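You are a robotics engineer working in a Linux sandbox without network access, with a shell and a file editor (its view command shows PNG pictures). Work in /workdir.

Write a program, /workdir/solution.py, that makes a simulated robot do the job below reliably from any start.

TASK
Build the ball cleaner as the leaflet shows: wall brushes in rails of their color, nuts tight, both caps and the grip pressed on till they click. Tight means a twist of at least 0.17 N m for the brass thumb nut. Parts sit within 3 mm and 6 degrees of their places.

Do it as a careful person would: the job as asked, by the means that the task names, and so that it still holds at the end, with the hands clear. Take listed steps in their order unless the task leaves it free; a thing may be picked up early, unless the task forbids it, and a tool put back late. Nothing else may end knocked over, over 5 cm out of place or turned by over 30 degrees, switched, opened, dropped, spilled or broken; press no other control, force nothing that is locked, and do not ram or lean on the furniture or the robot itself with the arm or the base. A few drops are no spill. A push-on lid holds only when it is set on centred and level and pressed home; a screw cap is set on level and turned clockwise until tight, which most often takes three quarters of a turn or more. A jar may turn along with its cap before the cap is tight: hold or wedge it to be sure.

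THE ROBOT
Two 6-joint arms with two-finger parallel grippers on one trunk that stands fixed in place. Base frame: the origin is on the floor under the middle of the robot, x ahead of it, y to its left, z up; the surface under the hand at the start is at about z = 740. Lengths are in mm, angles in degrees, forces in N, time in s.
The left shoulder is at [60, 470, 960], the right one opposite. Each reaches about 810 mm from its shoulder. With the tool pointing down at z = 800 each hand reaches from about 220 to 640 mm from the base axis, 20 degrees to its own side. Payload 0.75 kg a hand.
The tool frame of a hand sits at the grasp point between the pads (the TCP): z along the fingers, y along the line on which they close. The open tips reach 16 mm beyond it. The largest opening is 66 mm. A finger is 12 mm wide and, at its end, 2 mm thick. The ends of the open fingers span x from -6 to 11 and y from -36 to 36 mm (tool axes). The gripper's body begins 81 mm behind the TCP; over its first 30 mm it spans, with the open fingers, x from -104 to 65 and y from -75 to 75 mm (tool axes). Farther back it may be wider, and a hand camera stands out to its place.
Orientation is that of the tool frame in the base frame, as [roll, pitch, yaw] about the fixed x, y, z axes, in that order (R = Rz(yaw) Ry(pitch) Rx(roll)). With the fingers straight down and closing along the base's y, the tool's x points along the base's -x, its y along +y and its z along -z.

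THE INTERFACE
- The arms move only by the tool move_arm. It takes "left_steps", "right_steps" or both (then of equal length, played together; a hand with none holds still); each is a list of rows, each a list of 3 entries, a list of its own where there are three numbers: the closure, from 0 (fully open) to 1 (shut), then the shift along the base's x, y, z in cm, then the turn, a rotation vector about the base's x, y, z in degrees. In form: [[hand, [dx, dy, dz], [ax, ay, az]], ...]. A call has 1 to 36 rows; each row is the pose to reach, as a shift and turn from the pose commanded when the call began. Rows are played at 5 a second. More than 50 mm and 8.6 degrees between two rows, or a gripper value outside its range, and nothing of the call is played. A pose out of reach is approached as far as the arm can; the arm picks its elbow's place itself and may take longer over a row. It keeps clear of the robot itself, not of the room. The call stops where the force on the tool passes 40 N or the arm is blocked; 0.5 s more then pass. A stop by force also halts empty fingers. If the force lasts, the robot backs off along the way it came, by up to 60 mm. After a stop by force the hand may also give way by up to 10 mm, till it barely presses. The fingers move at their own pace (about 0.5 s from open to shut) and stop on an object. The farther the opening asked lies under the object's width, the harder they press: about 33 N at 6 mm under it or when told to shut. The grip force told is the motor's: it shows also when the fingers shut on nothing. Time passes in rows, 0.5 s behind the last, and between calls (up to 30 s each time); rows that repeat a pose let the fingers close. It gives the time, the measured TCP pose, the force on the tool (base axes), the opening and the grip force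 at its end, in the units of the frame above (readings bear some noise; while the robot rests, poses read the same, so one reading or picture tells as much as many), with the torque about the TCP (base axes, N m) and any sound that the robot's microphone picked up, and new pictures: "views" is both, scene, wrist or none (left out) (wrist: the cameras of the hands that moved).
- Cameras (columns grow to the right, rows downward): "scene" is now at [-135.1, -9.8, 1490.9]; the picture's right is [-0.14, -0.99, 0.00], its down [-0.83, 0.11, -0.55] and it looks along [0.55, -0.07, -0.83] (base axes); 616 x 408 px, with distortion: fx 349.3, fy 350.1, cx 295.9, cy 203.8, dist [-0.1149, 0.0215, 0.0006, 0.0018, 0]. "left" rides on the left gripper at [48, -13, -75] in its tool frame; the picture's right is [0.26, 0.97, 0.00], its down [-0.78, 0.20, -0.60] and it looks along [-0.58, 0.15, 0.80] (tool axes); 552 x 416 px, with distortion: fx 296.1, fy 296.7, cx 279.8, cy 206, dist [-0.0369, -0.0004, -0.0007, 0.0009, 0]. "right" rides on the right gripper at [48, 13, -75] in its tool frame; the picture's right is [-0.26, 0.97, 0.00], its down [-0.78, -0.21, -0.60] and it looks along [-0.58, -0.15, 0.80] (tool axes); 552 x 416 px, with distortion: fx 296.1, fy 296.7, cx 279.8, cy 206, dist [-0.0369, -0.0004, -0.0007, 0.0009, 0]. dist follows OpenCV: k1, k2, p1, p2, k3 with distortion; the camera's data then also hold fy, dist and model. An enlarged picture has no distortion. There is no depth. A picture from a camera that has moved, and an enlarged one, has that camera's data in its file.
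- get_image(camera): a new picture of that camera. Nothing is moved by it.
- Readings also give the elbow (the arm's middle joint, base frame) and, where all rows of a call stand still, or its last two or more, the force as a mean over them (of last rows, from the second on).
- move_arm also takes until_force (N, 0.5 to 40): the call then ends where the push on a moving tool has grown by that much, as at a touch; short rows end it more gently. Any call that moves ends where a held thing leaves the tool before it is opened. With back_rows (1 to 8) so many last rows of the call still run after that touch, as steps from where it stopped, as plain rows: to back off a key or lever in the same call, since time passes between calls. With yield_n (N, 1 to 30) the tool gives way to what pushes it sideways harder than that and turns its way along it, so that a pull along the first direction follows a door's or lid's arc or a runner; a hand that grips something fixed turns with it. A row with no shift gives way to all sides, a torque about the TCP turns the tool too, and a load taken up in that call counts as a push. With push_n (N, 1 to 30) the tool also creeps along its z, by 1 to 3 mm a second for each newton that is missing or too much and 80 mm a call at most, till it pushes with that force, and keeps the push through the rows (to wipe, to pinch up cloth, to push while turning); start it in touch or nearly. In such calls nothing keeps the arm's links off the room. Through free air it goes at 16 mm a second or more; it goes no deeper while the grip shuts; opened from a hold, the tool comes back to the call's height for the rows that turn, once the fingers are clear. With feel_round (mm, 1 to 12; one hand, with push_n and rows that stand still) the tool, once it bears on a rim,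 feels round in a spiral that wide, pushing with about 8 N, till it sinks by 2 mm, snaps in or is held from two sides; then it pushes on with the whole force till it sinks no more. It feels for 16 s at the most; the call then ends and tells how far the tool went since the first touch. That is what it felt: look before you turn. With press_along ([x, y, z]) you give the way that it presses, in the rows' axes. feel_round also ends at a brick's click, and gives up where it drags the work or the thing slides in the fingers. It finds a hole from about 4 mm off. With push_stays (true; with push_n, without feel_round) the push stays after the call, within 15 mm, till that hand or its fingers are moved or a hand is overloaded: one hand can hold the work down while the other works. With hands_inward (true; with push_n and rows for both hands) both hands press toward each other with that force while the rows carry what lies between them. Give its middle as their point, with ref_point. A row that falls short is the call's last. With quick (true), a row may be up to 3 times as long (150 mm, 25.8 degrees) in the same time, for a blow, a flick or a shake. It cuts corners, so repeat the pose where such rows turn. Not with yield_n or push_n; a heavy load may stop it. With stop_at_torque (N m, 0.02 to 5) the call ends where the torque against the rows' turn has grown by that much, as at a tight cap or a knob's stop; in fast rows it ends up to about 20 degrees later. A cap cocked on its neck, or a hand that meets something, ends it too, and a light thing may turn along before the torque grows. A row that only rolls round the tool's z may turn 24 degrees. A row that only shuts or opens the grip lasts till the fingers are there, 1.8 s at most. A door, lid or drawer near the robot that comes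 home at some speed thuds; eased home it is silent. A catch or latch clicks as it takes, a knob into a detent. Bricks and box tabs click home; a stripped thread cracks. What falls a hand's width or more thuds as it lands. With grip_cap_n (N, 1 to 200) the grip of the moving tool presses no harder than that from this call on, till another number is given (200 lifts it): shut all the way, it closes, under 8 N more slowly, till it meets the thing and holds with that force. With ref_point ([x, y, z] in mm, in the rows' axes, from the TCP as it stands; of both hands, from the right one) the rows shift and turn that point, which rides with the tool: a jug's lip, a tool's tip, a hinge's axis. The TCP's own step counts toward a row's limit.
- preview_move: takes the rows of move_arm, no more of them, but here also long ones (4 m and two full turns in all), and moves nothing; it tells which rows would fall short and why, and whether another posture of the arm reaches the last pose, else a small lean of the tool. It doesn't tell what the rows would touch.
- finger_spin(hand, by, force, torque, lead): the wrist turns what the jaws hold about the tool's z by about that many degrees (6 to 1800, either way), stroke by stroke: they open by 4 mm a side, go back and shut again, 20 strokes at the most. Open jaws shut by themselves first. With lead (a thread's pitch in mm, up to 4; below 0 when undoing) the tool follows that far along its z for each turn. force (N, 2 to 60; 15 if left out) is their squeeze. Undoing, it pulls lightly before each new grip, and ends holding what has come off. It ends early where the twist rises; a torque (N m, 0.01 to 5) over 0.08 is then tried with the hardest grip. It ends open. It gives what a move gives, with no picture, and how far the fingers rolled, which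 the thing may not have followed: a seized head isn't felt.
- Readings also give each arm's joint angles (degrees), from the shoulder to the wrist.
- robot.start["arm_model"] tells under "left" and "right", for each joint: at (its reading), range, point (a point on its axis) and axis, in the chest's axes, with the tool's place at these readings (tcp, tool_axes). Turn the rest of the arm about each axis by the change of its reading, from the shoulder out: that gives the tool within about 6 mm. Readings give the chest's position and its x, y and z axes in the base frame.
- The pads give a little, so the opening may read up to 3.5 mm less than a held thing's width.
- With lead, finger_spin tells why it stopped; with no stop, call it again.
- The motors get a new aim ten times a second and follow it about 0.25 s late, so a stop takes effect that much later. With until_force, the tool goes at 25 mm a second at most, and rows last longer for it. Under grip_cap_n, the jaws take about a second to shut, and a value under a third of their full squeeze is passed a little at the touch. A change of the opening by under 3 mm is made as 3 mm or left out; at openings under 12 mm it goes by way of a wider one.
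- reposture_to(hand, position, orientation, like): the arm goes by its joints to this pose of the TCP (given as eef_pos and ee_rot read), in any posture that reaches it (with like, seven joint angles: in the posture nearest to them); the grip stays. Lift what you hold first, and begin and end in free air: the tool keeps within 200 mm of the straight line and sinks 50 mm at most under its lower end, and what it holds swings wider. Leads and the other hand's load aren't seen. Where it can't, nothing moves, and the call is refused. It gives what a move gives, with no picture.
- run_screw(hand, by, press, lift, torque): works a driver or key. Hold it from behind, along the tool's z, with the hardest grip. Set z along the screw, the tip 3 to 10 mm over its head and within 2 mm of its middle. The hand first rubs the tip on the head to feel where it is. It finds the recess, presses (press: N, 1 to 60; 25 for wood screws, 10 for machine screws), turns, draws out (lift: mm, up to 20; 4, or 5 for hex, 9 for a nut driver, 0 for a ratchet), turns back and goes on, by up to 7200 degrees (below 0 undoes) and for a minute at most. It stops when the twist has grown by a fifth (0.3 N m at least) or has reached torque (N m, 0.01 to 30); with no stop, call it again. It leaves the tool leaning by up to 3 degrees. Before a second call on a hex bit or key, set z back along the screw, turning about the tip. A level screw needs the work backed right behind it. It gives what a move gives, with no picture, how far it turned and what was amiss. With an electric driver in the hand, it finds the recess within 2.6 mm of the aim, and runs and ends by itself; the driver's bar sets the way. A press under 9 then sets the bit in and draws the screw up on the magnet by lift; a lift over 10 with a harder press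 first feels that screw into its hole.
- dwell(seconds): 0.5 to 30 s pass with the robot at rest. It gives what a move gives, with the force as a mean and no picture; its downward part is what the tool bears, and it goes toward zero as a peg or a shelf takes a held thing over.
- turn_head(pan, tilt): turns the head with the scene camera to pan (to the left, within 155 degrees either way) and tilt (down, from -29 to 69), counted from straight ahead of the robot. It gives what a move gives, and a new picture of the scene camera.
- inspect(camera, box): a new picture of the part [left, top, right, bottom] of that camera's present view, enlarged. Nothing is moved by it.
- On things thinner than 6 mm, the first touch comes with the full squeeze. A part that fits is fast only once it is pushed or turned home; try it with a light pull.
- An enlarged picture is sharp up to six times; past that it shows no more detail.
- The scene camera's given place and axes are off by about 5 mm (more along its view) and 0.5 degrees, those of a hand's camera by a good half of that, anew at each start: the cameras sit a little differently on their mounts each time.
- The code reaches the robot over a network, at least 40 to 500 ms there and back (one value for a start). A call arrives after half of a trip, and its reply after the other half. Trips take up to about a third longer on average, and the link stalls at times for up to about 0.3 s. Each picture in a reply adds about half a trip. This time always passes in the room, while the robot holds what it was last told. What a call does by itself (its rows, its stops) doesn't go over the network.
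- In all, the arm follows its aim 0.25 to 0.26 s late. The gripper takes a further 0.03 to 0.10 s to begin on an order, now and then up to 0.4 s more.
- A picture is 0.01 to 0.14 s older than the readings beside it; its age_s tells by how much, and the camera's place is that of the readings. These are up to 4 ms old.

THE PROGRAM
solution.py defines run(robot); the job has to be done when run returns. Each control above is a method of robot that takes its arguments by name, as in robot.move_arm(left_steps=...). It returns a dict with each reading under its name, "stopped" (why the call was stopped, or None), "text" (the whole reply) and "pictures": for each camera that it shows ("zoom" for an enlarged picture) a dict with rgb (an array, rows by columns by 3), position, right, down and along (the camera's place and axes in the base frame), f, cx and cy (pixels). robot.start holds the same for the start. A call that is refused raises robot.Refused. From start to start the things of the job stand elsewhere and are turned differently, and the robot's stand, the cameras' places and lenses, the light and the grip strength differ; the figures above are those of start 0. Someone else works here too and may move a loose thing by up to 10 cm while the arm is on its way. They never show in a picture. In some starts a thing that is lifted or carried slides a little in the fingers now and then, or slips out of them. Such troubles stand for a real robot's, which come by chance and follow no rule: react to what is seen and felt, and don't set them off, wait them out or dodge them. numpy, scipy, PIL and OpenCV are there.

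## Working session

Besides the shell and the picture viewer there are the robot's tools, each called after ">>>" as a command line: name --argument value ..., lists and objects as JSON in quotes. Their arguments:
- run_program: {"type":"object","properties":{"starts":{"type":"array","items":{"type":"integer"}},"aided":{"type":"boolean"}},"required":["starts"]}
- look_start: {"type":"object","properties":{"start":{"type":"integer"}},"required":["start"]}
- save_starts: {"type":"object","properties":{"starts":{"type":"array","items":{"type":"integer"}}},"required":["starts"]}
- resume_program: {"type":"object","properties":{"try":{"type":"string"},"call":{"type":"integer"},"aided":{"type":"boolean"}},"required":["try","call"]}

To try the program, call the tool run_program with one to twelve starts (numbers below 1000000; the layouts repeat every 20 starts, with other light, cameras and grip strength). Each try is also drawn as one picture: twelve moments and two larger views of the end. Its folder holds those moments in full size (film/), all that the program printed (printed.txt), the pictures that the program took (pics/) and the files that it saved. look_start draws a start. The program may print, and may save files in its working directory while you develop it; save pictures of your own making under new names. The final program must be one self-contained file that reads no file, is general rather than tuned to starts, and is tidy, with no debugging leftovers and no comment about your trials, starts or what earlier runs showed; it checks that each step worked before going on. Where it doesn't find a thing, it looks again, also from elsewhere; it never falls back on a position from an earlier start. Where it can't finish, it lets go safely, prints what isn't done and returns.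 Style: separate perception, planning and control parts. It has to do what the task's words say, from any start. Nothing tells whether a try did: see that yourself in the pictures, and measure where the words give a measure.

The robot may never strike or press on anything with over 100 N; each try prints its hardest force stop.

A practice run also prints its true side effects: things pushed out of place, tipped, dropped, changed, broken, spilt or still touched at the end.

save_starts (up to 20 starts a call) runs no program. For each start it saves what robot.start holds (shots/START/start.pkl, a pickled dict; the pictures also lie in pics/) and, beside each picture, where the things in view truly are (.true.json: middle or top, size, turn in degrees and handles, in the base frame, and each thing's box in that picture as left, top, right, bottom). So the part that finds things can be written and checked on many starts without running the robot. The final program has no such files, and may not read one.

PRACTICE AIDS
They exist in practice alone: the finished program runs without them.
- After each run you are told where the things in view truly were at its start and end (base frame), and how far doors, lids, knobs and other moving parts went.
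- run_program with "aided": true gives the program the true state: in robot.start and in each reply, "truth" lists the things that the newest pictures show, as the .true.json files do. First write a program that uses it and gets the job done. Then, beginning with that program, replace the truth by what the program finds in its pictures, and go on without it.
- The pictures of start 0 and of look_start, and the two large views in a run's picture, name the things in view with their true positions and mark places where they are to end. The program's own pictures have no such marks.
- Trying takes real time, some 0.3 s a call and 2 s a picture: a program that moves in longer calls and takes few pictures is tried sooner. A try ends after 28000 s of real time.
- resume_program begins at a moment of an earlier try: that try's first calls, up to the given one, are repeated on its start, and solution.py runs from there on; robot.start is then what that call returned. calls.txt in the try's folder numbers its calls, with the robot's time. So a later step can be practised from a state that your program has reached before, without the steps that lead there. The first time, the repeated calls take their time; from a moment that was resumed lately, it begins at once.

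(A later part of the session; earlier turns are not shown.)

View /tmp/m.png

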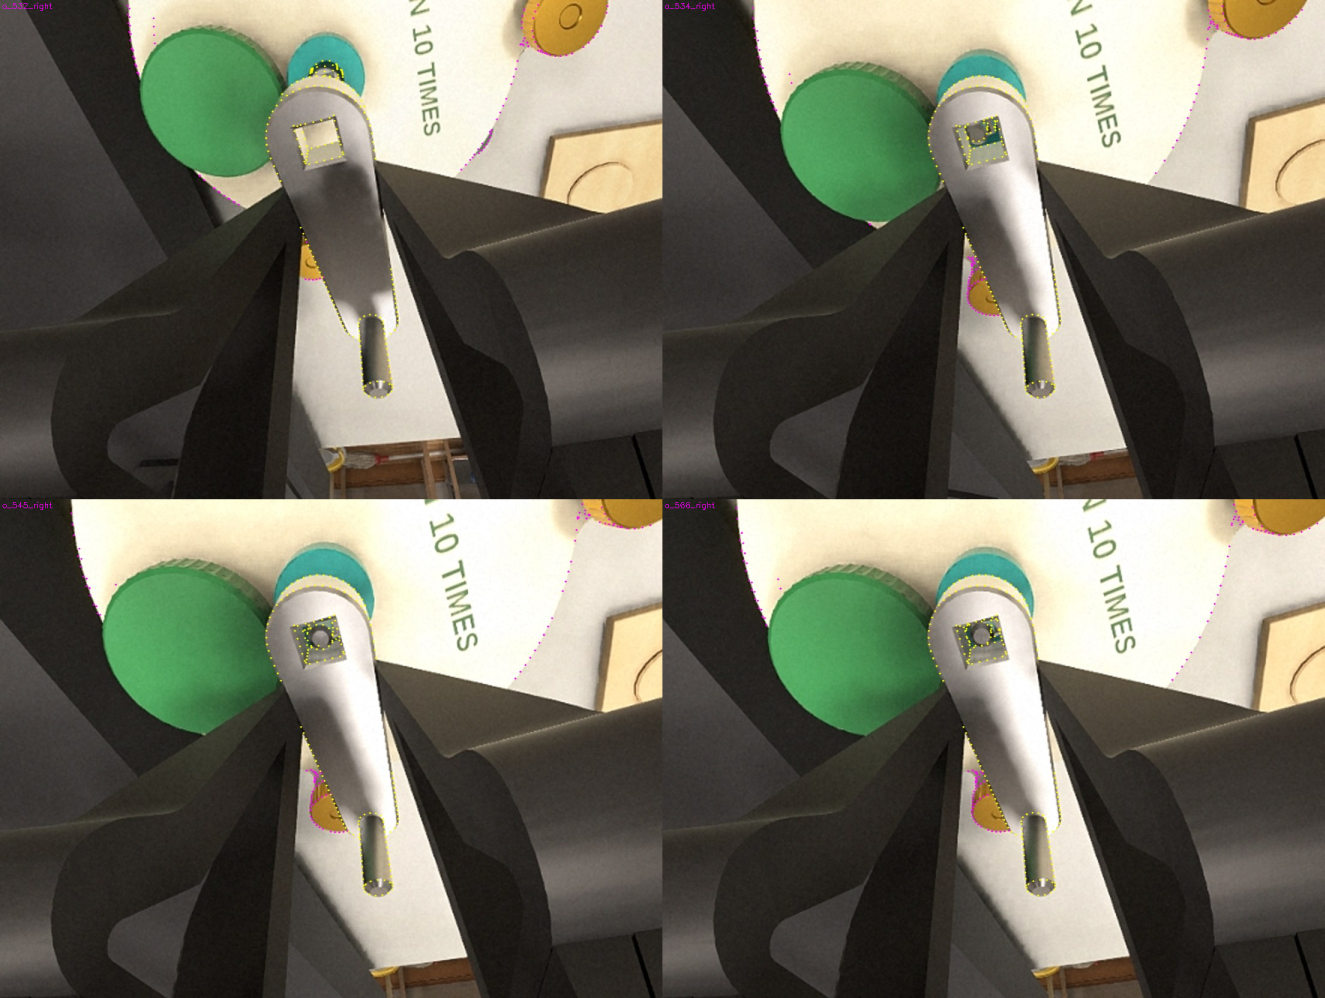

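```bash
cd /workdir && for s in 0 1 2 3 4 5 6 7 8 9 10; do echo "== $s"; awk '/STEP rotor/{f=1} /STEP grip/{f=0} f' runs/021_start$s/say.txt | grep -E "STEP|fit .* rotor|TRUTH (rotor|crank)|RELEASED (rotor|crank)|LOWERED crank" | grep -v "STEP nut" | cut -c1-110 | awk '/RELEASED rotor/{f=1} f' | head -24 | sed -e 's/^\[[0-9]* [0-9.]*\] *//' -e 's/ 0.[01]s//' -e "s/{'tilt'/t/" -e "s/, 'foot.*//" ; done | cut -c1-100 | head -230
```

```text
== 0
RELEASED rotor [ 0.1 -0.5 -0.8  0.2  0.1 -0.4]
TRUTH rotor [ 0.1 -1.2 40. ] 0.0 t: 0
######## STEP seal ring
######## STEP lid
######## STEP port cap
TRUTH rotor [-0.8 -0.3 40. ] 0.0 t: 0
######## STEP bushing
TRUTH rotor [-0.8 -0.3 40. ] 0.0 t: 0
######## STEP crank
fit right rotor share 0.46 n 38 twist [ 0.4  0.6  0.1 -0.7  0.5 -0.3] REJECTED
fit right rotor share 0.00 n 11 twist [0. 0. 0. 0. 0. 0.] REJECTED
LOWERED crank [0.7 1.9 0.4] [ 0.4 -0.4  0. ] F [ 0.4  1.9 10.5]
RELEASED crank [-0.3 -0.3 -1.1  3.4  0.  -0.5]
TRUTH rotor [ 0.2 -0.5 40. ] -1.0 t: 1
TRUTH crank [  0.3  -2.2 107. ] 0.0 t: 6
== 1
RELEASED rotor [-0.4 -0.2 -0.9 -0.  -0.  -0.1]
TRUTH rotor [-0.8  0.2 40. ] 0.0 t: 0
######## STEP seal ring
######## STEP lid
######## STEP port cap
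TRUTH rotor [-0.8  0.3 40. ] -1.0 t: 0
######## STEP bushing
TRUTH rotor [-0.8 -0.7 40. ] -1.0 t: 0
######## STEP crank
fit right rotor share 0.68 n 31 twist [ 0.1 -0.2  0.2  0.1 -0.3  0.1] 
fit right rotor share 0.00 n 11 twist [0. 0. 0. 0. 0. 0.] REJECTED
LOWERED crank [ 1.   1.  -0.8] [ 0.4 -0.5  0.1] F [0.7 1.4 5.7]
RELEASED crank [-0.2 -0.3 -2.6  3.  -0.2  0.4]
TRUTH rotor [-0.8 -0.7 40. ] -1.0 t: 0
TRUTH crank [ -0.1  -1.2 107. ] 0.0 t: 5
== 2
RELEASED rotor [ 0.   0.1 -0.8  0.2  0.1  0.1]
TRUTH rotor [ 0.2  0.  40. ] 0.0 t: 0
######## STEP seal ring
######## STEP lid
######## STEP port cap
TRUTH rotor [-0.8  1.1 40. ] 0.0 t: 0
######## STEP bushing
TRUTH rotor [-0.8  1.1 40. ] 0.0 t: 0
######## STEP crank
fit right rotor share 0.39 n 50 twist [ 0.3  0.8  1.1 -0.9  0.3 -0.3] REJECTED
fit right rotor share 0.59 n 17 twist [-0.  -0.  -0.1  0.1 -0.1  0. ] 
LOWERED crank [ 1.7  1.6 19.5] [ 0.6 -0.3 -0. ] F [-2.3 -5.   6.9]
LOWERED crank [-0.5  1.1 -0.7] [ 0.3 -0.1 -0. ] F [0.4 3.2 8.7]
RELEASED crank [-1.1 -0.7 -2.2  3.4 -0.2  0.9]
TRUTH rotor [-0.8  0.1 40. ] 0.0 t: 1
TRUTH crank [ -0.8  -2.1 106. ] 0.0 t: 6
== 3
RELEASED rotor [ 0.1  0.2 -1.1  0.  -0.  -0.2]
TRUTH rotor [ 0.2  0.  40. ] 0.0 t: 0
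######## STEP seal ring
######## STEP lid
######## STEP port cap
TRUTH rotor [-0.9 -0.4 40. ] 0.0 t: 0
######## STEP bushing
TRUTH rotor [-0.9 -0.4 40. ] 0.0 t: 0
######## STEP crank
fit right rotor share 0.45 n 63 twist [-0.3  0.7  0.4 -0.8 -0.5  0. ] REJECTED
fit right rotor share 0.00 n 9 twist [0. 0. 0. 0. 0. 0.] REJECTED
LOWERED crank [ 1.9  2.6 19.7] [ 0.6 -0.4 -0. ] F [ 0.3 -0.2  7.7]
LOWERED crank [-0.6  0.6 -0.2] [ 0.2 -0.1  0. ] F [ 0.1 -0.3  5.7]
RELEASED crank [-0.4 -0.3 -0.7  4.6 -0.4 -0.1]
TRUTH rotor [ 0.  -0.5 40. ] 0.0 t: 1
TRUTH crank [  0.1  -2.3 107. ] 0.0 t: 6
== 4
RELEASED rotor [ 0.  -0.1 -0.8 -0.2 -0.4 -0.2]
fit left rotor share 0.74 n 288 twist [ 0.7 -0.4  0.3  0.2  0.2  0. ] 
fit left rotor share 0.74 n 296 twist [ 0.4 -0.1 -0.2  0.1  0.   0.1] 
fit left rotor share 0.69 n 202 twist [-0.7 -0.6  0.6 -0.4  0.9 -0. ] 
fit left rotor share 0.67 n 202 twist [-0.2  0.1  0.5  0.  -0.1  0.2] 
fit left rotor share 0.71 n 202 twist [-0.   0.   0.   0.1  0.   0. ] 
fit left rotor share 0.75 n 263 twist [ 0.3 -0.5 -1.   0.   0.4  0.3] 
RELEASED rotor [ 0.2 -0.5 -1.   0.   0.4  0.3]
TRUTH rotor [ 0.  -0.3 40. ] 0.0 t: 0
######## STEP seal ring
######## STEP lid
######## STEP port cap
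TRUTH rotor [ 0.   0.1 40. ] 1.0 t: 0
######## STEP bushing
TRUTH rotor [ 0.   0.1 40. ] 1.0 t: 0
######## STEP crank
fit right rotor share 0.18 n 32 twist [ 0.2  0.  -1.  -0.   0.4  0. ] REJECTED
fit right rotor share 0.41 n 24 twist [-0.7  0.1  0.4  0.  -0.6  0. ] REJECTED
LOWERED crank [ 0.9  1.7 11. ] [ 0.1 -0.2 -0.2] F [0.6 3.  6.1]
LOWERED crank [ 0.7  1.7 11. ] [ 0.4 -0.3 -0.1] F [0.6 1.6 8.1]
LOWERED crank [ 0.7  1.  -1. ] [-0.1  0.  -0. ] F [1.2 1.7 6.2]
RELEASED crank [-0.9 -0.4 -2.2  3.9 -1.2  1.1]
TRUTH rotor [-0.1 -0.9 40. ] 1.0 t: 1
TRUTH crank [  0.4  -2.5 107. ] 1.0 t: 6
== 5
RELEASED rotor [-0.1 -0.  -0.9  0.2  0.2 -0.5]
TRUTH rotor [ 0.2  0.6 40. ] 0.0 t: 0
######## STEP seal ring
######## STEP lid
######## STEP port cap
TRUTH rotor [ 0.2  0.2 40. ] -1.0 t: 0
######## STEP bushing
TRUTH rotor [ 0.2  0.4 40. ] 0.0 t: 0
######## STEP crank
fit right rotor share 0.37 n 35 twist [ 0.3  0.5  0.3 -0.4  0.4 -0.2] REJECTED
fit right rotor share 0.00 n 7 twist [0. 0. 0. 0. 0. 0.] REJECTED
LOWERED crank [ 1.   0.1 -1.1] [ 0.3 -0.3  0.1] F [-1.5 -3.6  3.3]
RELEASED crank [-0.7 -1.1 -1.6  2.7 -0.   0.4]
TRUTH rotor [ 0.2 -0.8 40. ] -1.0 t: 1
TRUTH crank [ -0.1  -2.2 107. ] 0.0 t: 6
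== 6
RELEASED rotor [ 0.3 -0.4 -0.7  0.3  0.  -0.4]
TRUTH rotor [ 0.2 -0.3 40. ] -1.0 t: 0
######## STEP seal ring
######## STEP lid
######## STEP port cap
TRUTH rotor [-0.9 -0.6 40. ] 0.0 t: 0
######## STEP bushing
TRUTH rotor [-0.9 -0.6 40. ] 0.0 t: 0
######## STEP crank
fit right rotor share 0.38 n 40 twist [ 0.5  0.8  1.  -0.7  0.5 -0.3] REJECTED
fit right rotor share 0.00 n 6 twist [0. 0. 0. 0. 0. 0.] REJECTED
LOWERED crank [ 0.5  0.1 18.2] [ 0.2 -0.3 -0.2] F [-2.6 -4.7  6.8]
LOWERED crank [ 0.1  1.6 -1. ] [ 0.3 -0.1 -0. ] F [1.1 3.4 7.8]
RELEASED crank [-0.8 -0.2 -1.6  4.1 -0.6  1.2]
TRUTH rotor [ 0.1 -0.7 40. ] 0.0 t: 1
TRUTH crank [  0.6  -2.3 107. ] 0.0 t: 5
== 7
RELEASED rotor [ 0.1 -0.4 -0.3 -0.2  0.1 -1.2]
TRUTH rotor [ 0.2 -0.1 40. ] -1.0 t: 0
######## STEP seal ring
######## STEP lid
######## STEP port cap
TRUTH rotor [ 0.2 -0.1 40. ] -1.0 t: 0
######## STEP bushing
TRUTH rotor [ 0.2 -0.1 40. ] -1.0 t: 0
######## STEP crank
fit right rotor share 0.59 n 34 twist [-0.3  0.6  1.9 -0.5  0.8 -6.8] 
fit right rotor share 0.50 n 26 twist [-0.1  0.1  1.4  0.7 -0.5 -0.4] 
LOWERED crank [ 1.   1.9 16.9] [ 0.7 -0.3 -0.1] F [1.8 5.6 8.2]
LOWERED crank [0.9 1.7 9.5] [ 0.8 -0.5 -0. ] F [ 1.3  2.6 10.2]
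LOWERED crank [0.5 1.5 9.3] [ 0.5 -0.2 -0.2] F [-0.1 -1.3  9.4]
fit right rotor share 0.69 n 22 twist [-0.3  0.   0.4  0.5 -0.2  0.2] 
LOWERED crank [1.5 1.6 9.5] [ 0.4 -0.3 -0.2] F [2.2 3.2 9.4]
LOWERED crank [1.3 2.  9.6] [ 0.7 -0.3 -0.1] F [ 1.2 -0.2  9.7]
LOWERED crank [1.4 1.9 9.5] [ 0.6 -0.4 -0. ] F [ 0.  -0.7  8. ]
fit right rotor share 0.49 n 21 twist [-0.1  0.1  0.8 -0.4 -0.4 -0.4] 
LOWERED crank [1.3 0.7 8.8] [ 0.4 -0.1 -0.1] F [ 0.2 -2.1  6.2]
LOWERED crank [1.2 0.8 8.8] [ 0.5 -0.2 -0. ] F [-1.1 -3.7  7.3]
LOWERED crank [1.  2.2 9. ] [ 0.6 -0.1 -0. ] F [0.6 1.5 8.9]
fit right rotor share 0.63 n 21 twist [-0.1  0.2 -0.4  0.2  0.   0.3] 
LOWERED crank [0.5 2.5 9.6] [ 0.7 -0.3 -0. ] F [ 0.2 -0.9  6. ]
== 8
RELEASED rotor [ 0.  -0.5 -0.9  0.2  0.1 -0.1]
TRUTH rotor [ 0.1 -0.9 40. ] 0.0 t: 0
######## STEP seal ring
######## STEP lid
######## STEP port cap
TRUTH rotor [ 0.2  0.  40. ] 0.0 t: 0
######## STEP bushing
TRUTH rotor [ 0.2  0.7 40. ] -2.0 t: 0
######## STEP crank
fit right rotor share 0.68 n 48 twist [-0.2  0.5  0.4 -0.4 -0.3 -0.1] 
fit right rotor share 0.00 n 8 twist [0. 0. 0. 0. 0. 0.] REJECTED
LOWERED crank [-0.   0.3 -0.9] [0.1 0.  0.1] F [-3.9 -6.7  1.7]
RELEASED crank [-0.4 -0.9 -2.3  4.3 -0.4  0.1]
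TRUTH rotor [ 0.2 -0.1 40. ] -1.0 t: 1
TRUTH crank [  0.7  -2.2 107. ] -1.0 t: 6
== 9
RELEASED rotor [-0.2  0.1 -0.9  0.2  0.2  0.2]
TRUTH rotor [ 0.2  1.  40. ] 1.0 t: 0
######## STEP seal ring
######## STEP lid
######## STEP port cap
TRUTH rotor [-0.8  0.4 40. ] 0.0 t: 0
######## STEP bushing
TRUTH rotor [-0.7  1.  40. ] -2.0 t: 0
######## STEP crank
fit right rotor share 0.37 n 34 twist [ 0.4  0.5  0.2 -0.6  0.5 -0.3] REJECTED
fit right rotor share 0.00 n 11 twist [0. 0. 0. 0. 0. 0.] REJECTED
LOWERED crank [ 2.7  2.1 19.7] [ 0.7 -0.4 -0.1] F [ 1.9  2.9 10.9]
LOWERED crank [-0.4 -0.1 -0.1] [ 0.1 -0.1 -0.2] F [-0.4 -0.4  7.9]
RELEASED crank [-0.3 -1.  -1.   4.1 -0.5 -2. ]
TRUTH rotor [ 0.2 -0.1 40. ] -2.0 t: 1
TRUTH crank [  0.2  -2.1 107. ] -3.0 t: 6
== 10
RELEASED rotor [ 0.4 -0.3 -0.9 -0.2  0.1 -0.1]
TRUTH rotor [ 1.2 -0.2 40. ] 0.0 t: 0
######## STEP seal ring
######## STEP lid
######## STEP port cap
TRUTH rotor [ 0.2  0.4 40. ] 0.0 t: 0
######## STEP bushing
TRUTH rotor [ 0.2 -0.  40. ] 3.0 t: 0
######## STEP crank
fit right rotor share 0.72 n 33 twist [-0.5 -0.   0.2  0.1 -0.5  0.1] 
fit right rotor share 0.00 n 8 twist [0. 0. 0. 0. 0. 0.] REJECTED
LOWERED crank [ 0.5  0.3 -1.1] [-0.1 -0.2  0.2] F [1.9 1.9 8.5]
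RELEASED crank [-0.5 -0.3 -2.7  3.3  0.6  2.1]
TRUTH rotor [ 0.2 -0.2 40. ] 2.0 t: 1
TRUTH crank [  0.9  -1.3 107. ] 2.0 t: 6
```

```bash
cd /workdir && cat src/e_scene.py
```

```text
# =============================================================================
# Perception: finding and following the things in pictures
# =============================================================================

Shot = namedtuple("Shot", "picture camera")
Area = namedtuple("Area", "middle half")
# How a thing lies on its patch of ground, and how far it may be off that.
Stance = namedtuple("Stance", "rest slack fallen")
Sighting = namedtuple("Sighting", "score ground stance shot")
TABLE_HEIGHT = 740.0
TABLE = Area((500, 0), (250, 560))
TILES = [Area((x, y), (165, 210)) for x in (310, 610) for y in (0, 390, -390)]
GOOD_SCORE, FINGERS_SHARE, ENOUGH_POINTS = 0.98, 0.6, 25
BASES = ("board", "tub")
BEARERS = (*BASES, "floor brush", "lid")
FALLEN_SLACK = spread(0, 0, 1.5, 4, 4, 0)


def standing(shift, yaw):
    """Covariance of a thing that stands flat."""
    return spread(shift, shift, 0.15, 0.08, 0.08, yaw)


def laid_out(thing):
    """The stance in which a thing stands in the kit."""
    height = ON_PEGS.get(thing.name, 0)
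    return Stance(upright(z=height), spread(0, 0, 4, 0.3, 0.3, 0) * bool(height), False)


def alike(first, second, distance, any_yaw=False):
    """Tells whether two poses are within a distance, and turned about the same way."""
    change = np.linalg.norm(first - second, axis=0)
    return change[3] < distance and change[2 * any_yaw:3].max() < 0.43


def grid(area, step):
    """Spots that cover an area."""
    axes = [np.arange(centre - reach, centre + reach + step / 2, step) for centre, reach in zip(*area)]
    return np.array(np.meshgrid(*axes)).reshape(2, -1).T


def on_table(area, step):
    return np.insert(grid(area, step), 2, TABLE_HEIGHT, axis=1)


def table_colour(shot):
    """The colour that the bare table has in a picture, beside which all others are judged."""
    spots = apply(inverse(shot.camera.pose), on_table(TABLE, 12))
    samples = shot.picture.smooth[shot.picture.indices(spots[shot.picture.shows(spots)])]
    blueness = samples[:, 2] / samples.sum(1)
    pale = samples.sum(1) > 0.8 * np.median(samples.sum(1))
    return np.median(samples[pale & (blueness >= np.percentile(blueness[pale], 65))], axis=0)


class Scene:
    """The things on the table and the three cameras that see them."""

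    def __init__(self, body, belief):
        self.body, self.belief = body, belief
        self.table = Frame(belief, None, upright(z=TABLE_HEIGHT), spread(0.01, 0.01, 2, 0.01, 0.01, 0.01))
        self.neck = Frame(belief, None, np.eye(4), np.eye(6))
        self.head = Frame(belief, self.neck, np.eye(4), spread(5, 5, 8, 0.5, 0.5, 0.5))
        self.kit = [Thing(belief, name) for name in KIT]
        self.tub = self.kit[KIT.index("tub")]
        self.overview, self.white = None, None

    @property
    def things(self):
        return [thing for thing in self.kit if thing.root.parent]

    @property
    def missing(self):
        return [thing for thing in self.kit if not thing.parent]

    def named(self, name):
        return [thing for thing in self.things if thing.name == name]

    def turning_with(self, thing):
        """What rides on the rotor, the topmost first, if a thing is the rotor or one of those."""
        riders = [rider for rider in self.things for rotor in self.named("rotor") if rider.rides_on(rotor)]
        return sorted(riders, key=lambda rider: -rider.top) if thing.name == "rotor" or thing in riders else []

    def turn_head(self, pan, tilt):
        self.overview = Picture(self.body.call("turn_head", pan=pan, tilt=tilt)["pictures"]["scene"])
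        self.neck.put(None, self.overview.read, spread(1, 1, 1, 0.15, 0.15, 0.15))
        self.white = table_colour(Shot(self.overview, self.head))

    def hand_shot(self, arm):
        reply = self.body.call("get_image", camera=arm.side)
        return Shot(Picture(reply["pictures"][arm.side]), arm.camera)

    def zoom(self, points, margin=15):
        """An enlarged scene picture that shows some points."""
        spots = apply(inverse(self.head.pose), points)
        pixels, size = self.overview.project(spots), self.overview.size
        half = np.ptp(pixels, axis=0) / 2 + margin * self.overview.focal / spots[:, 2].mean()
        half = size / 2 * np.clip(np.max(2 * half / size), 1 / 7, 1)
        middle = np.clip((pixels.min(0) + pixels.max(0)) / 2, half, size - half)
        box = np.r_[middle - half, middle + half].round().astype(int).tolist()
        return Shot(Picture(self.body.call("inspect", camera="scene", box=box)["pictures"]["zoom"]), self.head)

    def blockers(self, shot, seen=()):
        """All that can hide the things `seen`, in the camera's frame."""
        lumps = [(thing.model, thing.pose) for thing in self.things if thing not in seen and thing.name != "board"]
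        for arm in self.body.arms:
            lumps += [(lump, arm.tool.pose @ at) for lump, at in fingers(arm.width)]
            lumps += [] if shot.camera is arm.camera else arm.lumps()
        to_camera = inverse(shot.camera.pose)
        return [(lump, to_camera @ at) for lump, at in lumps + [(TRUNK, np.eye(4))]]

    def match(self, shot, frame, members, blockers, least, doubt=None):
        """Fits models that ride on a frame to a picture; learns from a fit with the `least` share and returns it.

        Where the frame fits clearly better once `doubt` is allowed for, it is taken to have shifted.
        """
        prior, rows = frame.seen_from(shot.camera)
        points = np.vstack([apply(at, model.points) for model, at in members])
        sight = np.r_[(points.min(0) + points.max(0)) / 2 - inverse(prior)[:3, 3], 0, 0, 0]
        sight *= 0.001 + 0.15 / np.linalg.norm(np.ptp(points, axis=0))
        cov = rows @ self.belief.cov @ rows.T + spread(0.1, 0.1, 0.1, 0.1, 0.1, 0.1) + np.outer(sight, sight)
        found = fit(shot.picture, members, prior, cov, blockers)
        if doubt is not None and found.share < 0.8 and found.count >= ENOUGH_POINTS:
            shifted = fit(shot.picture, members, prior, cov + doubt, blockers)
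            if shifted.share > max(found.share + 0.08, least + 0.04) and shifted.count >= ENOUGH_POINTS:
                frame.loosen(doubt)
                found, cov = shifted, cov + doubt
        if found.share >= least:
            self.belief.learn(rows, cov, pose_twist(inverse(prior) @ found.pose), found.cov)
        return found

    def measure(self, shot, thing, doubt=None):
        """Measures a thing, and the tub or a board with what stands firmly on it.

        Tells whether it is there, or None if it is hidden.
        """
        group = [thing] + [other for other in self.things
                           if other.parent is thing and thing.parent is self.table and other.name != "rotor"]
        members = [(member.model, inverse(thing.pose) @ member.pose) for member in group]
        found = self.match(shot, thing, members, self.blockers(shot, group), thing.share,
                           thing.doubt if doubt is None else doubt)
        return True if found.share >= thing.share else False if found.count >= ENOUGH_POINTS else None

    def calibrate(self, arm, picture):
        """Finds how a hand's camera sits, from its view of its own fingers."""
        found = self.match(Shot(picture, arm.camera), arm.tool, fingers(arm.width), (), FINGERS_SHARE)
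        return found.share >= FINGERS_SHARE

    def realign(self, shot, thing):
        """Tells apart the turns at which a thing looks nearly the same; returns by how much it was mistaken."""
        turns, detail = LOOKALIKES[thing.name]
        placed, blockers = thing.seen_from(shot.camera)[0], self.blockers(shot, [thing])
        cov = spread(0.3, 0.3, 0.5, 0.2, 0.2, 1.5)
        best = max(turns, key=lambda yaw: fit(shot.picture, [(detail, np.eye(4))], placed @ upright(yaw=yaw), cov,
                                              blockers + [(thing.model, placed @ upright(yaw=yaw))]).share)
        thing.shift(upright(yaw=best))
        return best

    @property
    def bearers(self):
        """The things on which a fallen part may come to lie."""
        return [thing for thing in self.things if thing.name in BEARERS and tilt_of(thing.pose) < 10]

    def support(self, spots, bearers):
        """The height of the table and of each of some things over each spot."""
        heights = [np.full(len(spots), self.table.pose[2, 3])]
        for bearer in bearers:
            local = apply(inverse(bearer.pose), np.insert(spots, 2, bearer.pose[2, 3], axis=1))
            heights.append(bearer.pose[2, 3] + bearer.model.top(local[:, :2]))
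        return np.array(heights)

    def explained(self, shot, thing, placed):
        """Tells whether known things show where a thing would, at a pose in the camera's frame."""
        points = apply(placed, thing.model.surface(inverse(placed)[:3, 3], 60)[0])
        met = np.zeros(len(points), bool)
        for other in self.things:
            if (other.name == "board") == (thing.name == "board"):
                local = inverse(other.pose) @ shot.camera.pose
                ends = points * (1.008 if other.name in BEARERS else 2)
                met |= other.model.trace(np.tile(local[:3, 3], (len(points), 1)), apply(local, ends)).any(1)
        return met.mean() > 0.6

    def seeds(self, shot, white, thing, area, stance):
        """Yields the likely poses of the ground under a thing in some stance, with their covariance."""
        to_camera, step = inverse(shot.camera.pose), max(3.0, thing.size / 45)
        spots = grid(area, step)
        bearers = [] if thing.name in BASES else self.bearers if stance.fallen else self.named("board")
        spots = apply(to_camera, np.c_[spots, self.support(spots, bearers).max(0)])
        spots = spots[shot.picture.shows(spots)]
        period = thing.period if abs(stance.rest[2, 2]) > 0.999 else 360
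        yaw_step = max(6.0, np.degrees(3 * step / thing.size))
        turns = [to_camera[:3, :3] @ turn((0, 0, yaw)) for yaw in np.arange(0, period or 1, yaw_step)]
        cov = stance.slack + spread(step, step, 0.3, 0.3, 0.3, 0.6 * yaw_step if period else 0.01)
        tried = []
        for ground in sweep(shot.picture, white, thing.model, stance.rest, turns, spots, step) if len(spots) else ():
            if not any(alike(ground, other, thing.size / 4) for other in tried) \
                    and not self.explained(shot, thing, ground @ stance.rest):
                tried.append(ground)
                yield ground, cov

    def judge(self, shot, white, thing, stance, ground, cov):
        """Fits a thing to a picture from a guess, and scores how well its edges and colours show."""
        blockers = self.blockers(shot, [other for other in self.things if not stance.fallen])
        for _ in range(2):
            found = fit(shot.picture, [(thing.model, stance.rest)], ground, cov, blockers)
            ground = found.pose
        inside, beside = colour_fit(shot.picture, white, thing.model, ground @ stance.rest)
        placed = shot.camera.pose @ ground
        score = found.share + 0.6 * inside - 0.5 * beside + 0.2 * (thing.name in BASES) \
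            - 0.1 * sum(alike(placed @ stance.rest, miss, 6, not thing.period) for miss in thing.misses)
        plain = inside > 0.5 and found.share > thing.share and found.count >= ENOUGH_POINTS \
            and shot.picture.shows(apply(ground @ stance.rest, thing.model.hull)).mean() > 0.85
        return Sighting(score if plain else score - 1, placed, stance, shot)

    def sightings(self, shot, thing, area, stances):
        """The poses in an area at which a picture seems to show a thing, the best first."""
        white = self.white if shot.camera is self.head else table_colour(shot)
        found = [self.judge(shot, white, thing, stance, *seed)
                 for stance in stances for seed in islice(self.seeds(shot, white, thing, area, stance), 5)]
        return sorted(found, key=lambda sighting: -sighting.score)

    def accept(self, thing, sightings):
        """Takes a thing to lie at the best of some sightings if that is good; tells whether it is."""
        score, placed, stance, shot = max(sightings, key=lambda sighting: sighting.score, default=[0] * 4)
        if score < GOOD_SCORE:
            return False
        boards = [] if thing.name in BASES else self.named("board")
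        index = self.support(placed[None, :2, 3], boards).argmax()
        parent = ([self.table] + boards)[index]
        local = inverse(parent.pose) @ placed
        if not stance.fallen:
            local = upright(*local[:2, 3], parent.model.high[2] if index else 0, yaw_of(local) if thing.period else 0)
        yaw = 4 if thing.period or stance.fallen else 0.01
        thing.put(parent, local @ stance.rest, carried(inverse(stance.rest), standing(12, yaw) + stance.slack))
        thing.doubt = carried(inverse(stance.rest), standing(4, yaw))
        self.measure(shot, thing)
        return True

    def comb(self, views, things):
        """Looks for things that stand as they are laid out, in some shots with the area to search in each."""
        in_vain = set()
        for thing in things:
            if thing.name in in_vain or not self.accept(thing, [
                    found for shot, area in views for found in self.sightings(shot, thing, area, [laid_out(thing)])]):
                in_vain.add(thing.name)

    def hunt(self, thing, shot, area, hints):
        """Looks for a thing that may have fallen, in an area and at some poses; tells whether it is found.

        What the head sees is checked in close-ups.
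        """
        stances = [laid_out(thing)] + [Stance(rest, FALLEN_SLACK, True) for rest in rests(thing.name)]
        found = self.sightings(shot, thing, area, stances)
        if shot.camera is self.head:
            reach, spots = 0.6 * thing.size * CUBE, []
            for sighting in found:
                if all(np.linalg.norm(sighting.ground[:3, 3] - spot) > 25 for spot in spots):
                    spots.append(sighting.ground[:3, 3])
            found = [close for spot in spots[:3]
                     for close in self.sightings(self.zoom(spot + reach), thing, Area(spot[:2], (15, 15)), stances)]
            stance = Stance(np.eye(4), spread(1.5, 1.5, 5, 3, 3, 3), True)
            found += [self.judge(self.zoom(apply(hint, reach)), self.white, thing, stance,
                                 inverse(self.head.pose) @ hint, stance.slack) for hint in hints]
        return self.accept(thing, found)

    def review(self, base):
        """Takes a close look at the tub or a board, and at what is on it; what is gone is then missing."""
        shot = self.zoom(np.vstack([base.corners, base.corners + 50 * UP]), 5)
        if self.measure(shot, base) is False:
            shot = self.zoom(base.corners, 110)
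            if not self.measure(shot, base, standing(45, 12)):
                base.lose()
        for thing in self.things:
            if thing.parent is base and base is not self.tub and self.measure(shot, thing) is False:
                thing.lose()
        return shot

    def survey(self):
        """Checks from the head where the things are, and looks over the boards for those that are missing."""
        self.comb([(Shot(self.overview, self.head), TABLE)], [base for base in self.missing if base.name in BASES])
        for tub in self.named("tub"):
            self.review(tub)
        views = [(self.review(board), Area(board.pose[:2, 3], np.ptp(board.corners, axis=0)[:2] / 2))
                 for board in self.named("board")]
        self.comb(views, [thing for thing in self.missing if thing.grasp is None])
```

```bash
cd /workdir && awk '/STEP grip/{f=1} f' runs/021_start6/say.txt | grep -vE "move [lr] by" | cut -c1-170 | sed -e 's/ 0.[01]s//' -e "s/{'tilt'/t/" -e "s/, 'foot.*//" | grep -vE "fit right (tub|board)" | tail -n +10 | head -120
```

```text
[562 900.4]   fit right crank share 0.74 n 76 twist [-1.  -0.9 -0.6 -2.4  6.9 -0.9] 
[562 900.4]   fit right grip share 0.78 n 63 twist [ 0.1  0.   0.2  0.  -0.  -0. ] 
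[563 902.2]   before lower [ 1.6 -0.2 25.7  0.2 -0.2 -0.1] aside [0. 0.]
[566 906.2]   LOWERED grip [ 1.  -0.1  4.5] [ 0.  -0.2 -0. ] F [ 0.1 -0.2  3.8]
[567 907.6] grip right 29.6 -> 30.0 0.0 [ 0.1 -0.2  1.8]
[569 909.5]   fit right grip share 0.80 n 80 twist [-0.9  1.7 -5.6 -0.7  2.4  0.4] 
[569 909.5]   fit right crank share 0.81 n 61 twist [-1.4  0.9 -1.3  0.3  3.5  2.3] 
[569 909.5]   RELEASED grip [-0.2  1.6  3.8  0.1  1.7 -0. ]
[569 909.5]    TRUTH rotor [-1.  -0.1 40. ] 3.0 t: 1
[569 909.5] ===== APPROACH grip right [ 0.  0. 22.] yaw -140 lean 0 tilt 8 w 21.6 at [303. -84. 852.]
[571 911.8]   fit right grip share 0.79 n 83 twist [ 0.7 -0.8  0.   2.1  2.  -0.2] 
[571 911.8]   fit right crank share 0.67 n 89 twist [ 0.8  1.2 -0.9  0.9 -0.6  0.1] 
[574 914.8]   fit right grip share 0.72 n 92 twist [ 0.   0.3  1.  -0.1  0.3  0.1] 
[574 914.8]   fit right crank share 0.65 n 87 twist [ 1.2  1.2 -1.4  1.3 -5.5  1. ] 
[578 920.2] grip right 0 -> 20.7 24.7 [-4.  -4.   1.2]
[580 922.9]   strain [297.3 -89.8 873.9] F [2.1 1.5 8.8] T [0.06 0.02 0.02] w 20.7 clicks 1
[581 924.5]    >> move_arm None || heard: snap
[581 924.5]   strain [297.9 -90.4 870.3] F [-0.3 -1.4 19.1] T [-0.02  0.18 -0.04] w 20.7 clicks 2
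[582 926.2]   strain [298.6 -89.7 872.4] F [-1.7 -1.9  3.9] T [-0.01  0.    0.02] w 20.4 clicks 2
[585 930.3] grip right 29.6 -> 30.3 0.1 [ 1.7  1.5 -2.9]
[587 932.1]   fit right grip share 0.73 n 87 twist [-0.3  0.6  6.8  0.4  0.3  0.9] 
[587 932.1]   fit right crank share 0.76 n 52 twist [ 1.3 -0.2 -4.7 -1.6 -6.4  2.2] 
[587 932.1]   STEERED True clicks 2 crank [  1.8   1.9 102.1   5.5  -9.1   2.6] grip [   0.4  -64.2   16.4    2.6    1.1 -140. ]
[587 932.1]    TRUTH rotor [-0.9 -0.3 40. ] 2.0 t: 1
[587 932.1]    TRUTH crank [ -1.4  -2.2 107. ] 2.0 t: 8
[587 932.1] ===== APPROACH grip right [ 0.  0. 22.] yaw -140 lean 0 tilt 12 w 21.6 at [300. -85. 852.]
[589 933.9]   fit right grip share 0.70 n 86 twist [ 0.  -0.1 -0.6 -3.6 -2.5 -0.2] 
[589 933.9]   fit right crank share 0.69 n 55 twist [ 1.3  0.1 -2.3  1.8 -3.2 -0. ] 
[591 936.0]   fit right grip share 0.65 n 95 twist [-0.2 -0.9  3.8 -1.2 -3.2 -0.4] 
[591 936.0]   fit right crank share 0.53 n 88 twist [ 1.3  1.3 -0.1 -0.1 -1.2 -0.3] 
[594 940.4] grip right 0 -> 20.7 25.1 [-3.3 -5.5  0.4]
[597 944.2] grip right 29.6 -> 29.7 0.2 [ 2.   2.6 -2.7]
[599 946.0]   fit right grip share 0.77 n 88 twist [ 1.  -0.7  1.4 -0.5 -1.4 -2.1] 
[599 946.0]   fit right crank share 0.67 n 42 twist [-1.3  0.6 -1.2  0.1 -0.9  1.6] 
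[599 946.0]   STEERED False clicks 2 crank [  2.5   2.9 100.8   6.   -7.6  -0.5] grip [  -0.3  -64.7   18.8   -2.     3.6 -139.9]
[599 946.0]    TRUTH rotor [-0.9 -0.6 40. ] 0.0 t: 1
[599 946.0]    TRUTH crank [ -1.3  -2.1 108. ] 0.0 t: 8
[599 946.0] ######## STEP shaft cap
[599 946.0] ===== APPROACH shaft cap right [0. 0. 9.] yaw -160 lean 0 tilt 0 w 20.6 at [ 529. -215.  749.]
[601 950.5]   fit right shaft cap share 0.84 n 58 twist [ 0.2  0.   0.7 -0.1  0.2 -0. ] 
[603 952.2]   fit right shaft cap share 0.84 n 58 twist [ 0.   0.   0.3 -0.   0.1 -0. ] 
[605 955.2] grip right 0 -> 19.5 25.6 [1.3 0.1 2.9]
[607 956.6]   fit right shaft cap share 0.82 n 37 twist [-0.4 -0.2 -0.1 -1.2 -2.4 -0.1] 
[607 956.6]   in hand [-0.3 -0.2  0.6 -1.1 -2.4 -0.1]
[609 961.0]   fit right grip share 0.72 n 48 twist [ 0.4  0.7  1.8  2.3 -0.5  0. ] 
[609 961.0]   fit right crank share 0.61 n 111 twist [ 1.3 -1.  -0.3 -0.7 -1.7  0.3] 
[609 961.0]   fit right rotor share 0.53 n 46 twist [ 0.2  0.1 -0.1 -1.   0.2  0.2] 
[609 961.0]   fit right shaft cap share 0.84 n 37 twist [-0.2 -0.  -0.5  1.4 -1.8 -0. ] 
[611 963.0]   fit right grip share 0.67 n 54 twist [ 0.1 -0.1  1.1  0.   0.3 -0. ] 
[611 963.0]   fit right crank share 0.52 n 96 twist [ 1.3 -0.3  0.8 -0.1 -0.2 -0.2] 
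[611 963.0]   fit right rotor share 0.52 n 16 twist [-0.1 -0.1 -0.2  0.1 -0.2 -0.2] 
[611 963.0]   fit right shaft cap share 0.81 n 38 twist [ 0.1 -0.   0.   0.3 -0.3  0. ] 
[612 964.7]   before lower [ 0.5 -0.1  6.2  0.1  0.1 -0. ] aside [0. 0.]
[613 965.9]   LOWERED shaft cap [-0.9 -0.5  0.5] [-0.1  0.3  0.2] F [-1.6 -1.2  1.9]
[614 967.4] grip right 28.6 -> 28.5 0.0 [-1.5 -3.4  1.6]
[616 969.0]   fit right grip share 0.70 n 54 twist [-1.   0.6 -0.1 -0.5 -0.7  0.2] 
[616 969.0]   fit right shaft cap share 0.79 n 59 twist [ 1.4  0.1 -2.7 -2.7 -1.1 -0. ] 
[616 969.0]   fit right crank share 0.59 n 78 twist [ 1.2  0.3 -0.8 -1.2 -4.6 -0.5] 
[616 969.0]   RELEASED shaft cap [ 1.2 -0.  -0.4 -2.4 -1.1  0. ]
[616 969.0]    TRUTH rotor [ 0.1 -0.6 40. ] 1.0 t: 1
[616 969.0]    TRUTH shaft cap [ -0.2  -1.8 122.2] 36.0 t: 4
[616 969.0] ===== APPROACH shaft cap right [ 0.  0. 22.] yaw -160 lean 0 tilt 3 w 0 at [291. -22. 859.]
[618 971.0]   fit right grip share 0.70 n 56 twist [-0.6  1.5 -0.9 -4.2 -3.5  0.2] 
[618 971.0]   fit right shaft cap share 0.85 n 53 twist [ 0.  -0.1 -0.3  0.  -0.1 -0. ] 
[618 971.0]   fit right crank share 0.61 n 71 twist [-1.5 -0.1 -0.2 -0.1  0.2  0.8] 
[620 972.9]   fit right grip share 0.57 n 56 twist [ 0.6  0.2  0.1 -0.2 -0.6 -0.1] 
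[620 972.9]   fit right shaft cap share 0.77 n 45 twist [ 0.5  0.1  1.8 -0.1  0.  -0. ] 
[620 972.9]   fit right crank share 0.60 n 79 twist [ 0.2 -0.1  1.1  0.2 -0.3 -0.3] 
[623 977.3]    >> move_arm None || heard: snap
[623 977.3]   strain [293.5 -20.3 890.5] F [ 0.6  2.4 11.8] T [0.02 0.06 0.07] w 0.0 clicks 3
[624 978.9]   strain [294.  -19.3 890.3] F [2.2 3.5 0.7] T [0.05 0.06 0.05] w 0.0 clicks 3
[627 985.5]   fit scene tub+ share 0.63 n 234 twist [-2.6  0.1  3.5  0.2  0.1 -0.3] 0.2s 
[627 985.5]   fit scene shaft cap share 0.86 n 60 twist [ 1.2 -1.3  2.7 -1.8 -0.5  0. ] 
[627 985.5]   fit scene grip share 0.86 n 105 twist [-1.3  1.9 -0.4 -2.5 -5.5  0.1] 
[627 985.5]   fit scene crank share 0.77 n 118 twist [-1.8 -2.2  5.8  4.1  7.7  3.7] 
[627 985.5]   fit scene bushing share 0.78 n 47 twist [-0.2 -0.2  0.7 -0.1 -0.2 -0. ] 
[627 985.5]   fit scene port cap share 0.88 n 114 twist [-0.1 -1.3 -0.4  0.2 -0.5 -0.1] 
[627 985.5]   fit scene nut share 0.81 n 68 twist [ 1.2 -0.9  2.1  0.1 -0.2 -0. ] 
[627 985.5]   fit scene nut share 0.81 n 67 twist [ 0.7  1.2  1.6 -0.3 -0.2  0. ] 
[627 985.5]   fit scene nut share 0.80 n 68 twist [-0.4 -0.   0.6  0.1  0.   0.1] 
[627 985.5]   fit scene lid share 0.78 n 248 twist [-0.   0.4  0.4 -0.1  0.   0. ] 
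[627 985.5]   fit scene seal ring share 0.57 n 241 twist [-0.   0.6  2.3 -1.7  0.3  0.1] 
[627 985.5]   fit scene rotor share 0.00 n 0 twist [0. 0. 0. 0. 0. 0.] REJECTED
[627 985.5]   fit scene blue wall brush share 0.00 n 0 twist [0. 0. 0. 0. 0. 0.] REJECTED
[627 985.5]   fit scene red wall brush share 0.00 n 0 twist [0. 0. 0. 0. 0. 0.] REJECTED
[627 985.5]   fit scene blue wall brush share 0.00 n 0 twist [0. 0. 0. 0. 0. 0.] REJECTED
[627 985.5]   fit scene red wall brush share 0.00 n 0 twist [0. 0. 0. 0. 0. 0.] REJECTED
[627 985.5]   fit scene floor brush share 0.00 n 0 twist [0. 0. 0. 0. 0. 0.] REJECTED
[627 985.5] HALT no hand can reach the grip
[628 985.5]   fit scene tub+ share 0.62 n 244 twist [-0.7  0.2  1.   0.1 -0.1 -0. ] 
[628 985.5]    TRUTH tub [290.  -21.2 740. ] 6.0 t: 0
[628 985.5]    TRUTH floor brush [-1.1 -0.7 16. ] -59.0 t: 0
[628 985.5]    TRUTH red wall brush [ 43.4 -44.7  16. ] -45.0 t: 1
[628 985.5]    TRUTH red wall brush [-45.5  44.4  16. ] 135.0 t: 1
[628 985.5]    TRUTH blue wall brush [43.9 43.7 16. ] 45.0 t: 0
[628 985.5]    TRUTH blue wall brush [-45.  -44.2  16. ] -135.0 t: 1
[628 985.5]    TRUTH rotor [-0.9 -0.5 40. ] 1.0 t: 1
[628 985.5]    TRUTH seal ring [ 0.2 -0.8 77.5] 0.0 t: 0
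[628 985.5]    TRUTH bushing [-0.1 -0.8 83.5] -18.0 t: 1
[628 985.5]    TRUTH lid [ 0.1  0.2 82.5] 0.0 t: 0
[628 985.5]    TRUTH crank [ -0.9  -2.2 108. ] 1.0 t: 3
[628 985.5]    TRUTH nut [87.5  0.1 88.5] 35.0 t: 0
[628 985.5]    TRUTH nut [-30.9 -83.   88.5] -50.0 t: 0
[628 985.5]    TRUTH nut [-30.5  82.9  88.5] -12.0 t: 0
[628 985.5]    TRUTH port cap [-46.2   1.   92.5] 20.0 t: 0
[628 985.5]    TRUTH shaft cap [ -0.2  -1.8 120.2] 36.0 t: 1
```

```bash
cd /workdir && cat dev/n1.py | head -30; cat src/d_belief.py
```

```text
import sys,re,pickle,numpy as np
run=sys.argv[1]
for k in sys.argv[2:]:
    L=pickle.load(open(f'/workdir/runs/{run}_start{k}/log.pkl','rb'))['log']
    studs=[(88,0),(-30,-82.7),(-30,82.7)]; hist=[[],[],[]]; tub=None; sq=0
    for l in L:
        r=l['reply']
        if r.get('right_gripper_force',0)>sq: sq=r['right_gripper_force']
        T=r.get('truth')
        if not T: continue
        t=[x for x in T if x['name']=='ball cleaner tub']
        if t: tub=t[0]
        if not tub: continue
        a=np.radians(tub['yaw']+90); R=np.array([[np.cos(a),-np.sin(a)],[np.sin(a),np.cos(a)]])
        for x in T:
            if x['name']=='brass thumb nut' and x['centre'][2]<845.5:
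                p=R.T@(np.array(x['centre'][:2])-tub['centre'][:2])+(2,0)
                for i,s in enumerate(studs):
                    if np.hypot(*(p-s))<5:
                        e=(x['yaw']-tub['yaw'],x['centre'][2])
                        if not hist[i] or abs((hist[i][-1][0]-e[0]+180)%360-180)>1.5: hist[i].append(e)
    out=[]
    for h in hist:
        if not h: continue
        out.append(' '.join(f"{(h[0][0]-y+180)%360-180:.0f}" for y,z in h if z<837.6)+f' (z{h[-1][1]:.0f})')
    print(k,'sq',sq,' | '.join(out))
# =============================================================================
# Perception: what is believed about all poses, with their errors
# =============================================================================


class Belief:
    """One Kalman filter over the errors of the arms, the cameras and the things."""

    def __init__(self):
        self.cov = np.zeros((0, 0))
        self.owners = []

    def add(self, owner, cov):
        slot = slice(len(self.cov), len(self.cov) + len(cov))
        self.cov = block_diag(self.cov, cov)
        self.owners.append(owner)
        return slot

    def redefine(self, slot, rows, cov=0):
        """Makes some errors a mix of the present ones, plus new noise."""
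        change = np.eye(len(self.cov))
        change[slot] = rows
        self.cov = change @ self.cov @ change.T
        self.cov[slot, slot] += cov

    def learn(self, rows, before, shift, after):
        """Takes in that a mix of errors with covariance `before` is `shift`, with covariance `after`."""
        gain = self.cov @ rows.T @ np.linalg.inv(before)
        self.cov -= gain @ (before - after) @ gain.T
        self.cov = (self.cov + self.cov.T) / 2
        change = gain @ shift
        for owner in self.owners:
            owner.correct(change[owner.slot])


class Frame:
    """A frame that rides on another one; the belief holds the error of its pose there."""

    def __init__(self, belief, parent, local, cov):
        self.belief, self.parent, self.local = belief, parent, local
        self.slot = belief.add(self, cov)

    @property
    def pose(self):
        return self.parent.pose @ self.local if self.parent else self.local

    def rows(self):
        """How the belief's errors move this frame, in its own axes."""
        rows = np.zeros((6, len(self.belief.cov)))
        rows[:, self.slot] = np.eye(6)
        return rows + adjoint(inverse(self.local)) @ self.parent.rows() if self.parent else rows

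    def correct(self, change):
        self.local = self.local @ twist_pose(change)

    def seen_from(self, other):
        """Its pose in another frame, and how the belief's errors change that."""
        local = inverse(other.pose) @ self.pose
        return local, self.rows() - adjoint(inverse(local)) @ other.rows()

    def ride_on(self, parent):
        self.local, rows = self.seen_from(parent)
        self.parent = parent
        self.belief.redefine(self.slot, rows)

    def shift(self, offset):
        """Moves the frame by an offset in its own axes, and its errors with it."""
        self.local = self.local @ offset
        self.belief.redefine(self.slot, adjoint(inverse(offset)) @ np.eye(len(self.belief.cov))[self.slot])

    def put(self, parent, local, cov):
        """Forgets what was known of it."""
        self.parent, self.local = parent, local
        self.belief.redefine(self.slot, 0, cov)

    def loosen(self, cov):
        self.belief.cov[self.slot, self.slot] += cov

    def constrain(self, mixes, shifts, sigmas):
        """Takes in that some mixes of its own twist have the given values, within `sigmas`."""
        rows = np.zeros((len(mixes), len(self.belief.cov)))
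        rows[:, self.slot] = mixes
        before = rows @ self.belief.cov @ rows.T + spread(*sigmas)
        self.belief.learn(rows, before, np.asarray(shifts, float), 0 * before)


class Thing(Frame):
    """A part, a board or the tub; it has no parent as long as it is not found.

    `doubt` is the covariance of how it may shift unnoticed, `grasp` tells how it was last held,
    `fast` whether it is screwed or pressed on, and `misses` where a hand has looked for it in vain.
    """

    def __init__(self, belief, name):
        super().__init__(belief, None, np.eye(4), np.eye(6))
        self.name = name
        self.period, self.share, self.model = KINDS[name]
        self.size = np.linalg.norm(self.model.high - self.model.low)
        self.doubt, self.grasp, self.fast, self.misses = None, None, False, []

    @property
    def root(self):
        """The lowest thing of the stack that it stands in."""
        return self.parent.root if isinstance(self.parent, Thing) else self

    @property
    def corners(self):
        return apply(self.pose, np.where(CUBE > 0, self.model.high, self.model.low))

    @property
    def top(self):
        return apply(self.pose, self.model.hull)[:, 2].max()

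    def lose(self):
        """Takes it to be missing; its pose then tells where it was last."""
        self.put(None, self.pose, np.eye(6))

    def miss(self):
        """Notes that a hand did not find it where it was believed to be."""
        if not self.fast:
            self.misses.append(self.pose)
            self.lose()

    def rides_on(self, frame):
        return self.parent is frame or isinstance(self.parent, Thing) and self.parent.rides_on(frame)


class Chain:
    """The kinematics of one arm, as the robot gives them."""

    JOINTS = [0, 1, 3, 4, 5, 6]

    def __init__(self, model, chest):
        self.rest, self.limits = (np.array(model[key])[self.JOINTS] for key in ("at", "range"))
        self.points = apply(chest, np.array(model["point"])[self.JOINTS])
        self.axes = np.array(model["axis"])[self.JOINTS] @ chest[:3, :3].T
        self.axes /= np.linalg.norm(self.axes, axis=1, keepdims=True)
        tool_axes = Rotation.from_matrix(np.transpose(model["tool_axes"])).as_matrix()
        self.tool = chest @ pose(model["tcp"], tool_axes)

    def links(self, joints):
        """The tool's pose, and a point on each joint's axis with its direction."""
        moved, points, axes = np.eye(4), [], []
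        for point, axis, angle in zip(self.points, self.axes, joints - self.rest):
            points.append(apply(moved, point))
            axes.append(moved[:3, :3] @ axis)
            rotation = turn(axis * angle)
            moved = moved @ pose(point - rotation @ point, rotation)
        return moved @ self.tool, np.array(points), np.array(axes)

    def forward(self, joints):
        """The tool's pose, and its twist in its own axes for a degree of each joint."""
        tool, points, axes = self.links(joints)
        shifts = np.radians(np.cross(axes, tool[:3, 3] - points))
        return tool, np.hstack([shifts @ tool[:3, :3], axes @ tool[:3, :3]]).T

    def levers(self, joints):
        """The lever with which the hand's weight turns each joint."""
        tool, points, axes = self.links(joints)
        return -np.cross(axes, apply(tool, (0, 0, -110)) - points)[:, 2]

    def guess(self, goal):
        """An elbow-up posture from which to solve for a pose."""
        def bearing(tool):
            away = apply(tool, (0, 0, -200)) - self.points[0]
            return np.degrees(np.arctan2(away[1], away[0]))

        swing = self.rest[0] + wrap(bearing(goal) - bearing(self.tool)) * self.axes[0, 2]
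        joints = np.array([swing, 35, 90, 0, 55, 0])
        tool, motion = self.forward(joints)
        joints[5] = yaw_of(inverse(tool) @ goal) * motion[5, 5]
        return joints

    def solve(self, goal, joints):
        """Joint angles near `joints` that give this pose, or None."""
        joints, worth = np.array(joints, float), np.array([1, 1, 1, 3, 3, 3.0])
        for _ in range(40):
            tool, motion = self.forward(joints)
            miss, motion = worth * pose_twist(inverse(tool) @ goal), worth[:, None] * motion
            if np.abs(miss).max() < 0.01:
                return joints
            step = np.linalg.solve(motion.T @ motion + 0.01 * np.eye(6), motion.T @ miss)
            joints += step * min(1, 25 / np.abs(step).max())
            joints[2] = max(joints[2], self.limits[2, 0])
        return None


class Linkage:
    """Where an arm's wrist truly is: its joint readings with errors that are learnt from pictures.

    Each joint has a fixed offset, a sag under its load, and a rest that drifts as the arm moves.
    """

    OFFSET = np.array([1.5, 1.5, 1.5, 2.5, 2.5, 2.5])
    SAG = np.array([0.01, 1.0, 1.0, 1.5, 1.5, 0.01])
    DRIFT = np.array([0.15, 0.15, 0.2, 0.35, 0.35, 0.35])

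    def __init__(self, belief, chain, joints):
        self.belief, self.chain, self.joints = belief, chain, joints
        self.errors = np.zeros((3, 6))
        self.slot = belief.add(self, spread(*self.OFFSET, *self.SAG, *self.DRIFT))
        self._pose = None

    def shares(self, joints):
        """How much of each kind of error each joint shows in this posture."""
        return np.array([np.ones(6), self.chain.levers(joints) / (400, 400, 300, 100, 100, 100), np.ones(6)])

    def true_joints(self, joints):
        return joints + (self.errors * self.shares(joints)).sum(0)

    @property
    def pose(self):
        if self._pose is None:
            self._pose = self.chain.links(self.true_joints(self.joints))[0]
        return self._pose

    def rows(self):
        motion = self.chain.forward(self.true_joints(self.joints))[1]
        rows = np.zeros((6, len(self.belief.cov)))
        rows[:, self.slot] = np.hstack([motion * share for share in self.shares(self.joints)])
        return rows

    def correct(self, change):
        self.errors += change.reshape(3, 6)
        self._pose = None

    def read(self, joints):
        kept = np.exp(-np.linalg.norm(joints - self.joints) / 60)
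        drift = slice(self.slot.stop - 6, self.slot.stop)
        self.belief.redefine(drift, kept * np.eye(len(self.belief.cov))[drift],
                             (1 - kept ** 2) * spread(*self.DRIFT))
        self.errors[2] *= kept
        self.joints, self._pose = joints, None

    def solve(self, goal, guess):
        """The readings at which the wrist truly has this pose, or None."""
        true = self.chain.solve(goal, self.true_joints(guess))
        if true is None:
            return None
        joints = true
        for _ in range(2):
            joints = joints + true - self.true_joints(joints)
        return joints
```

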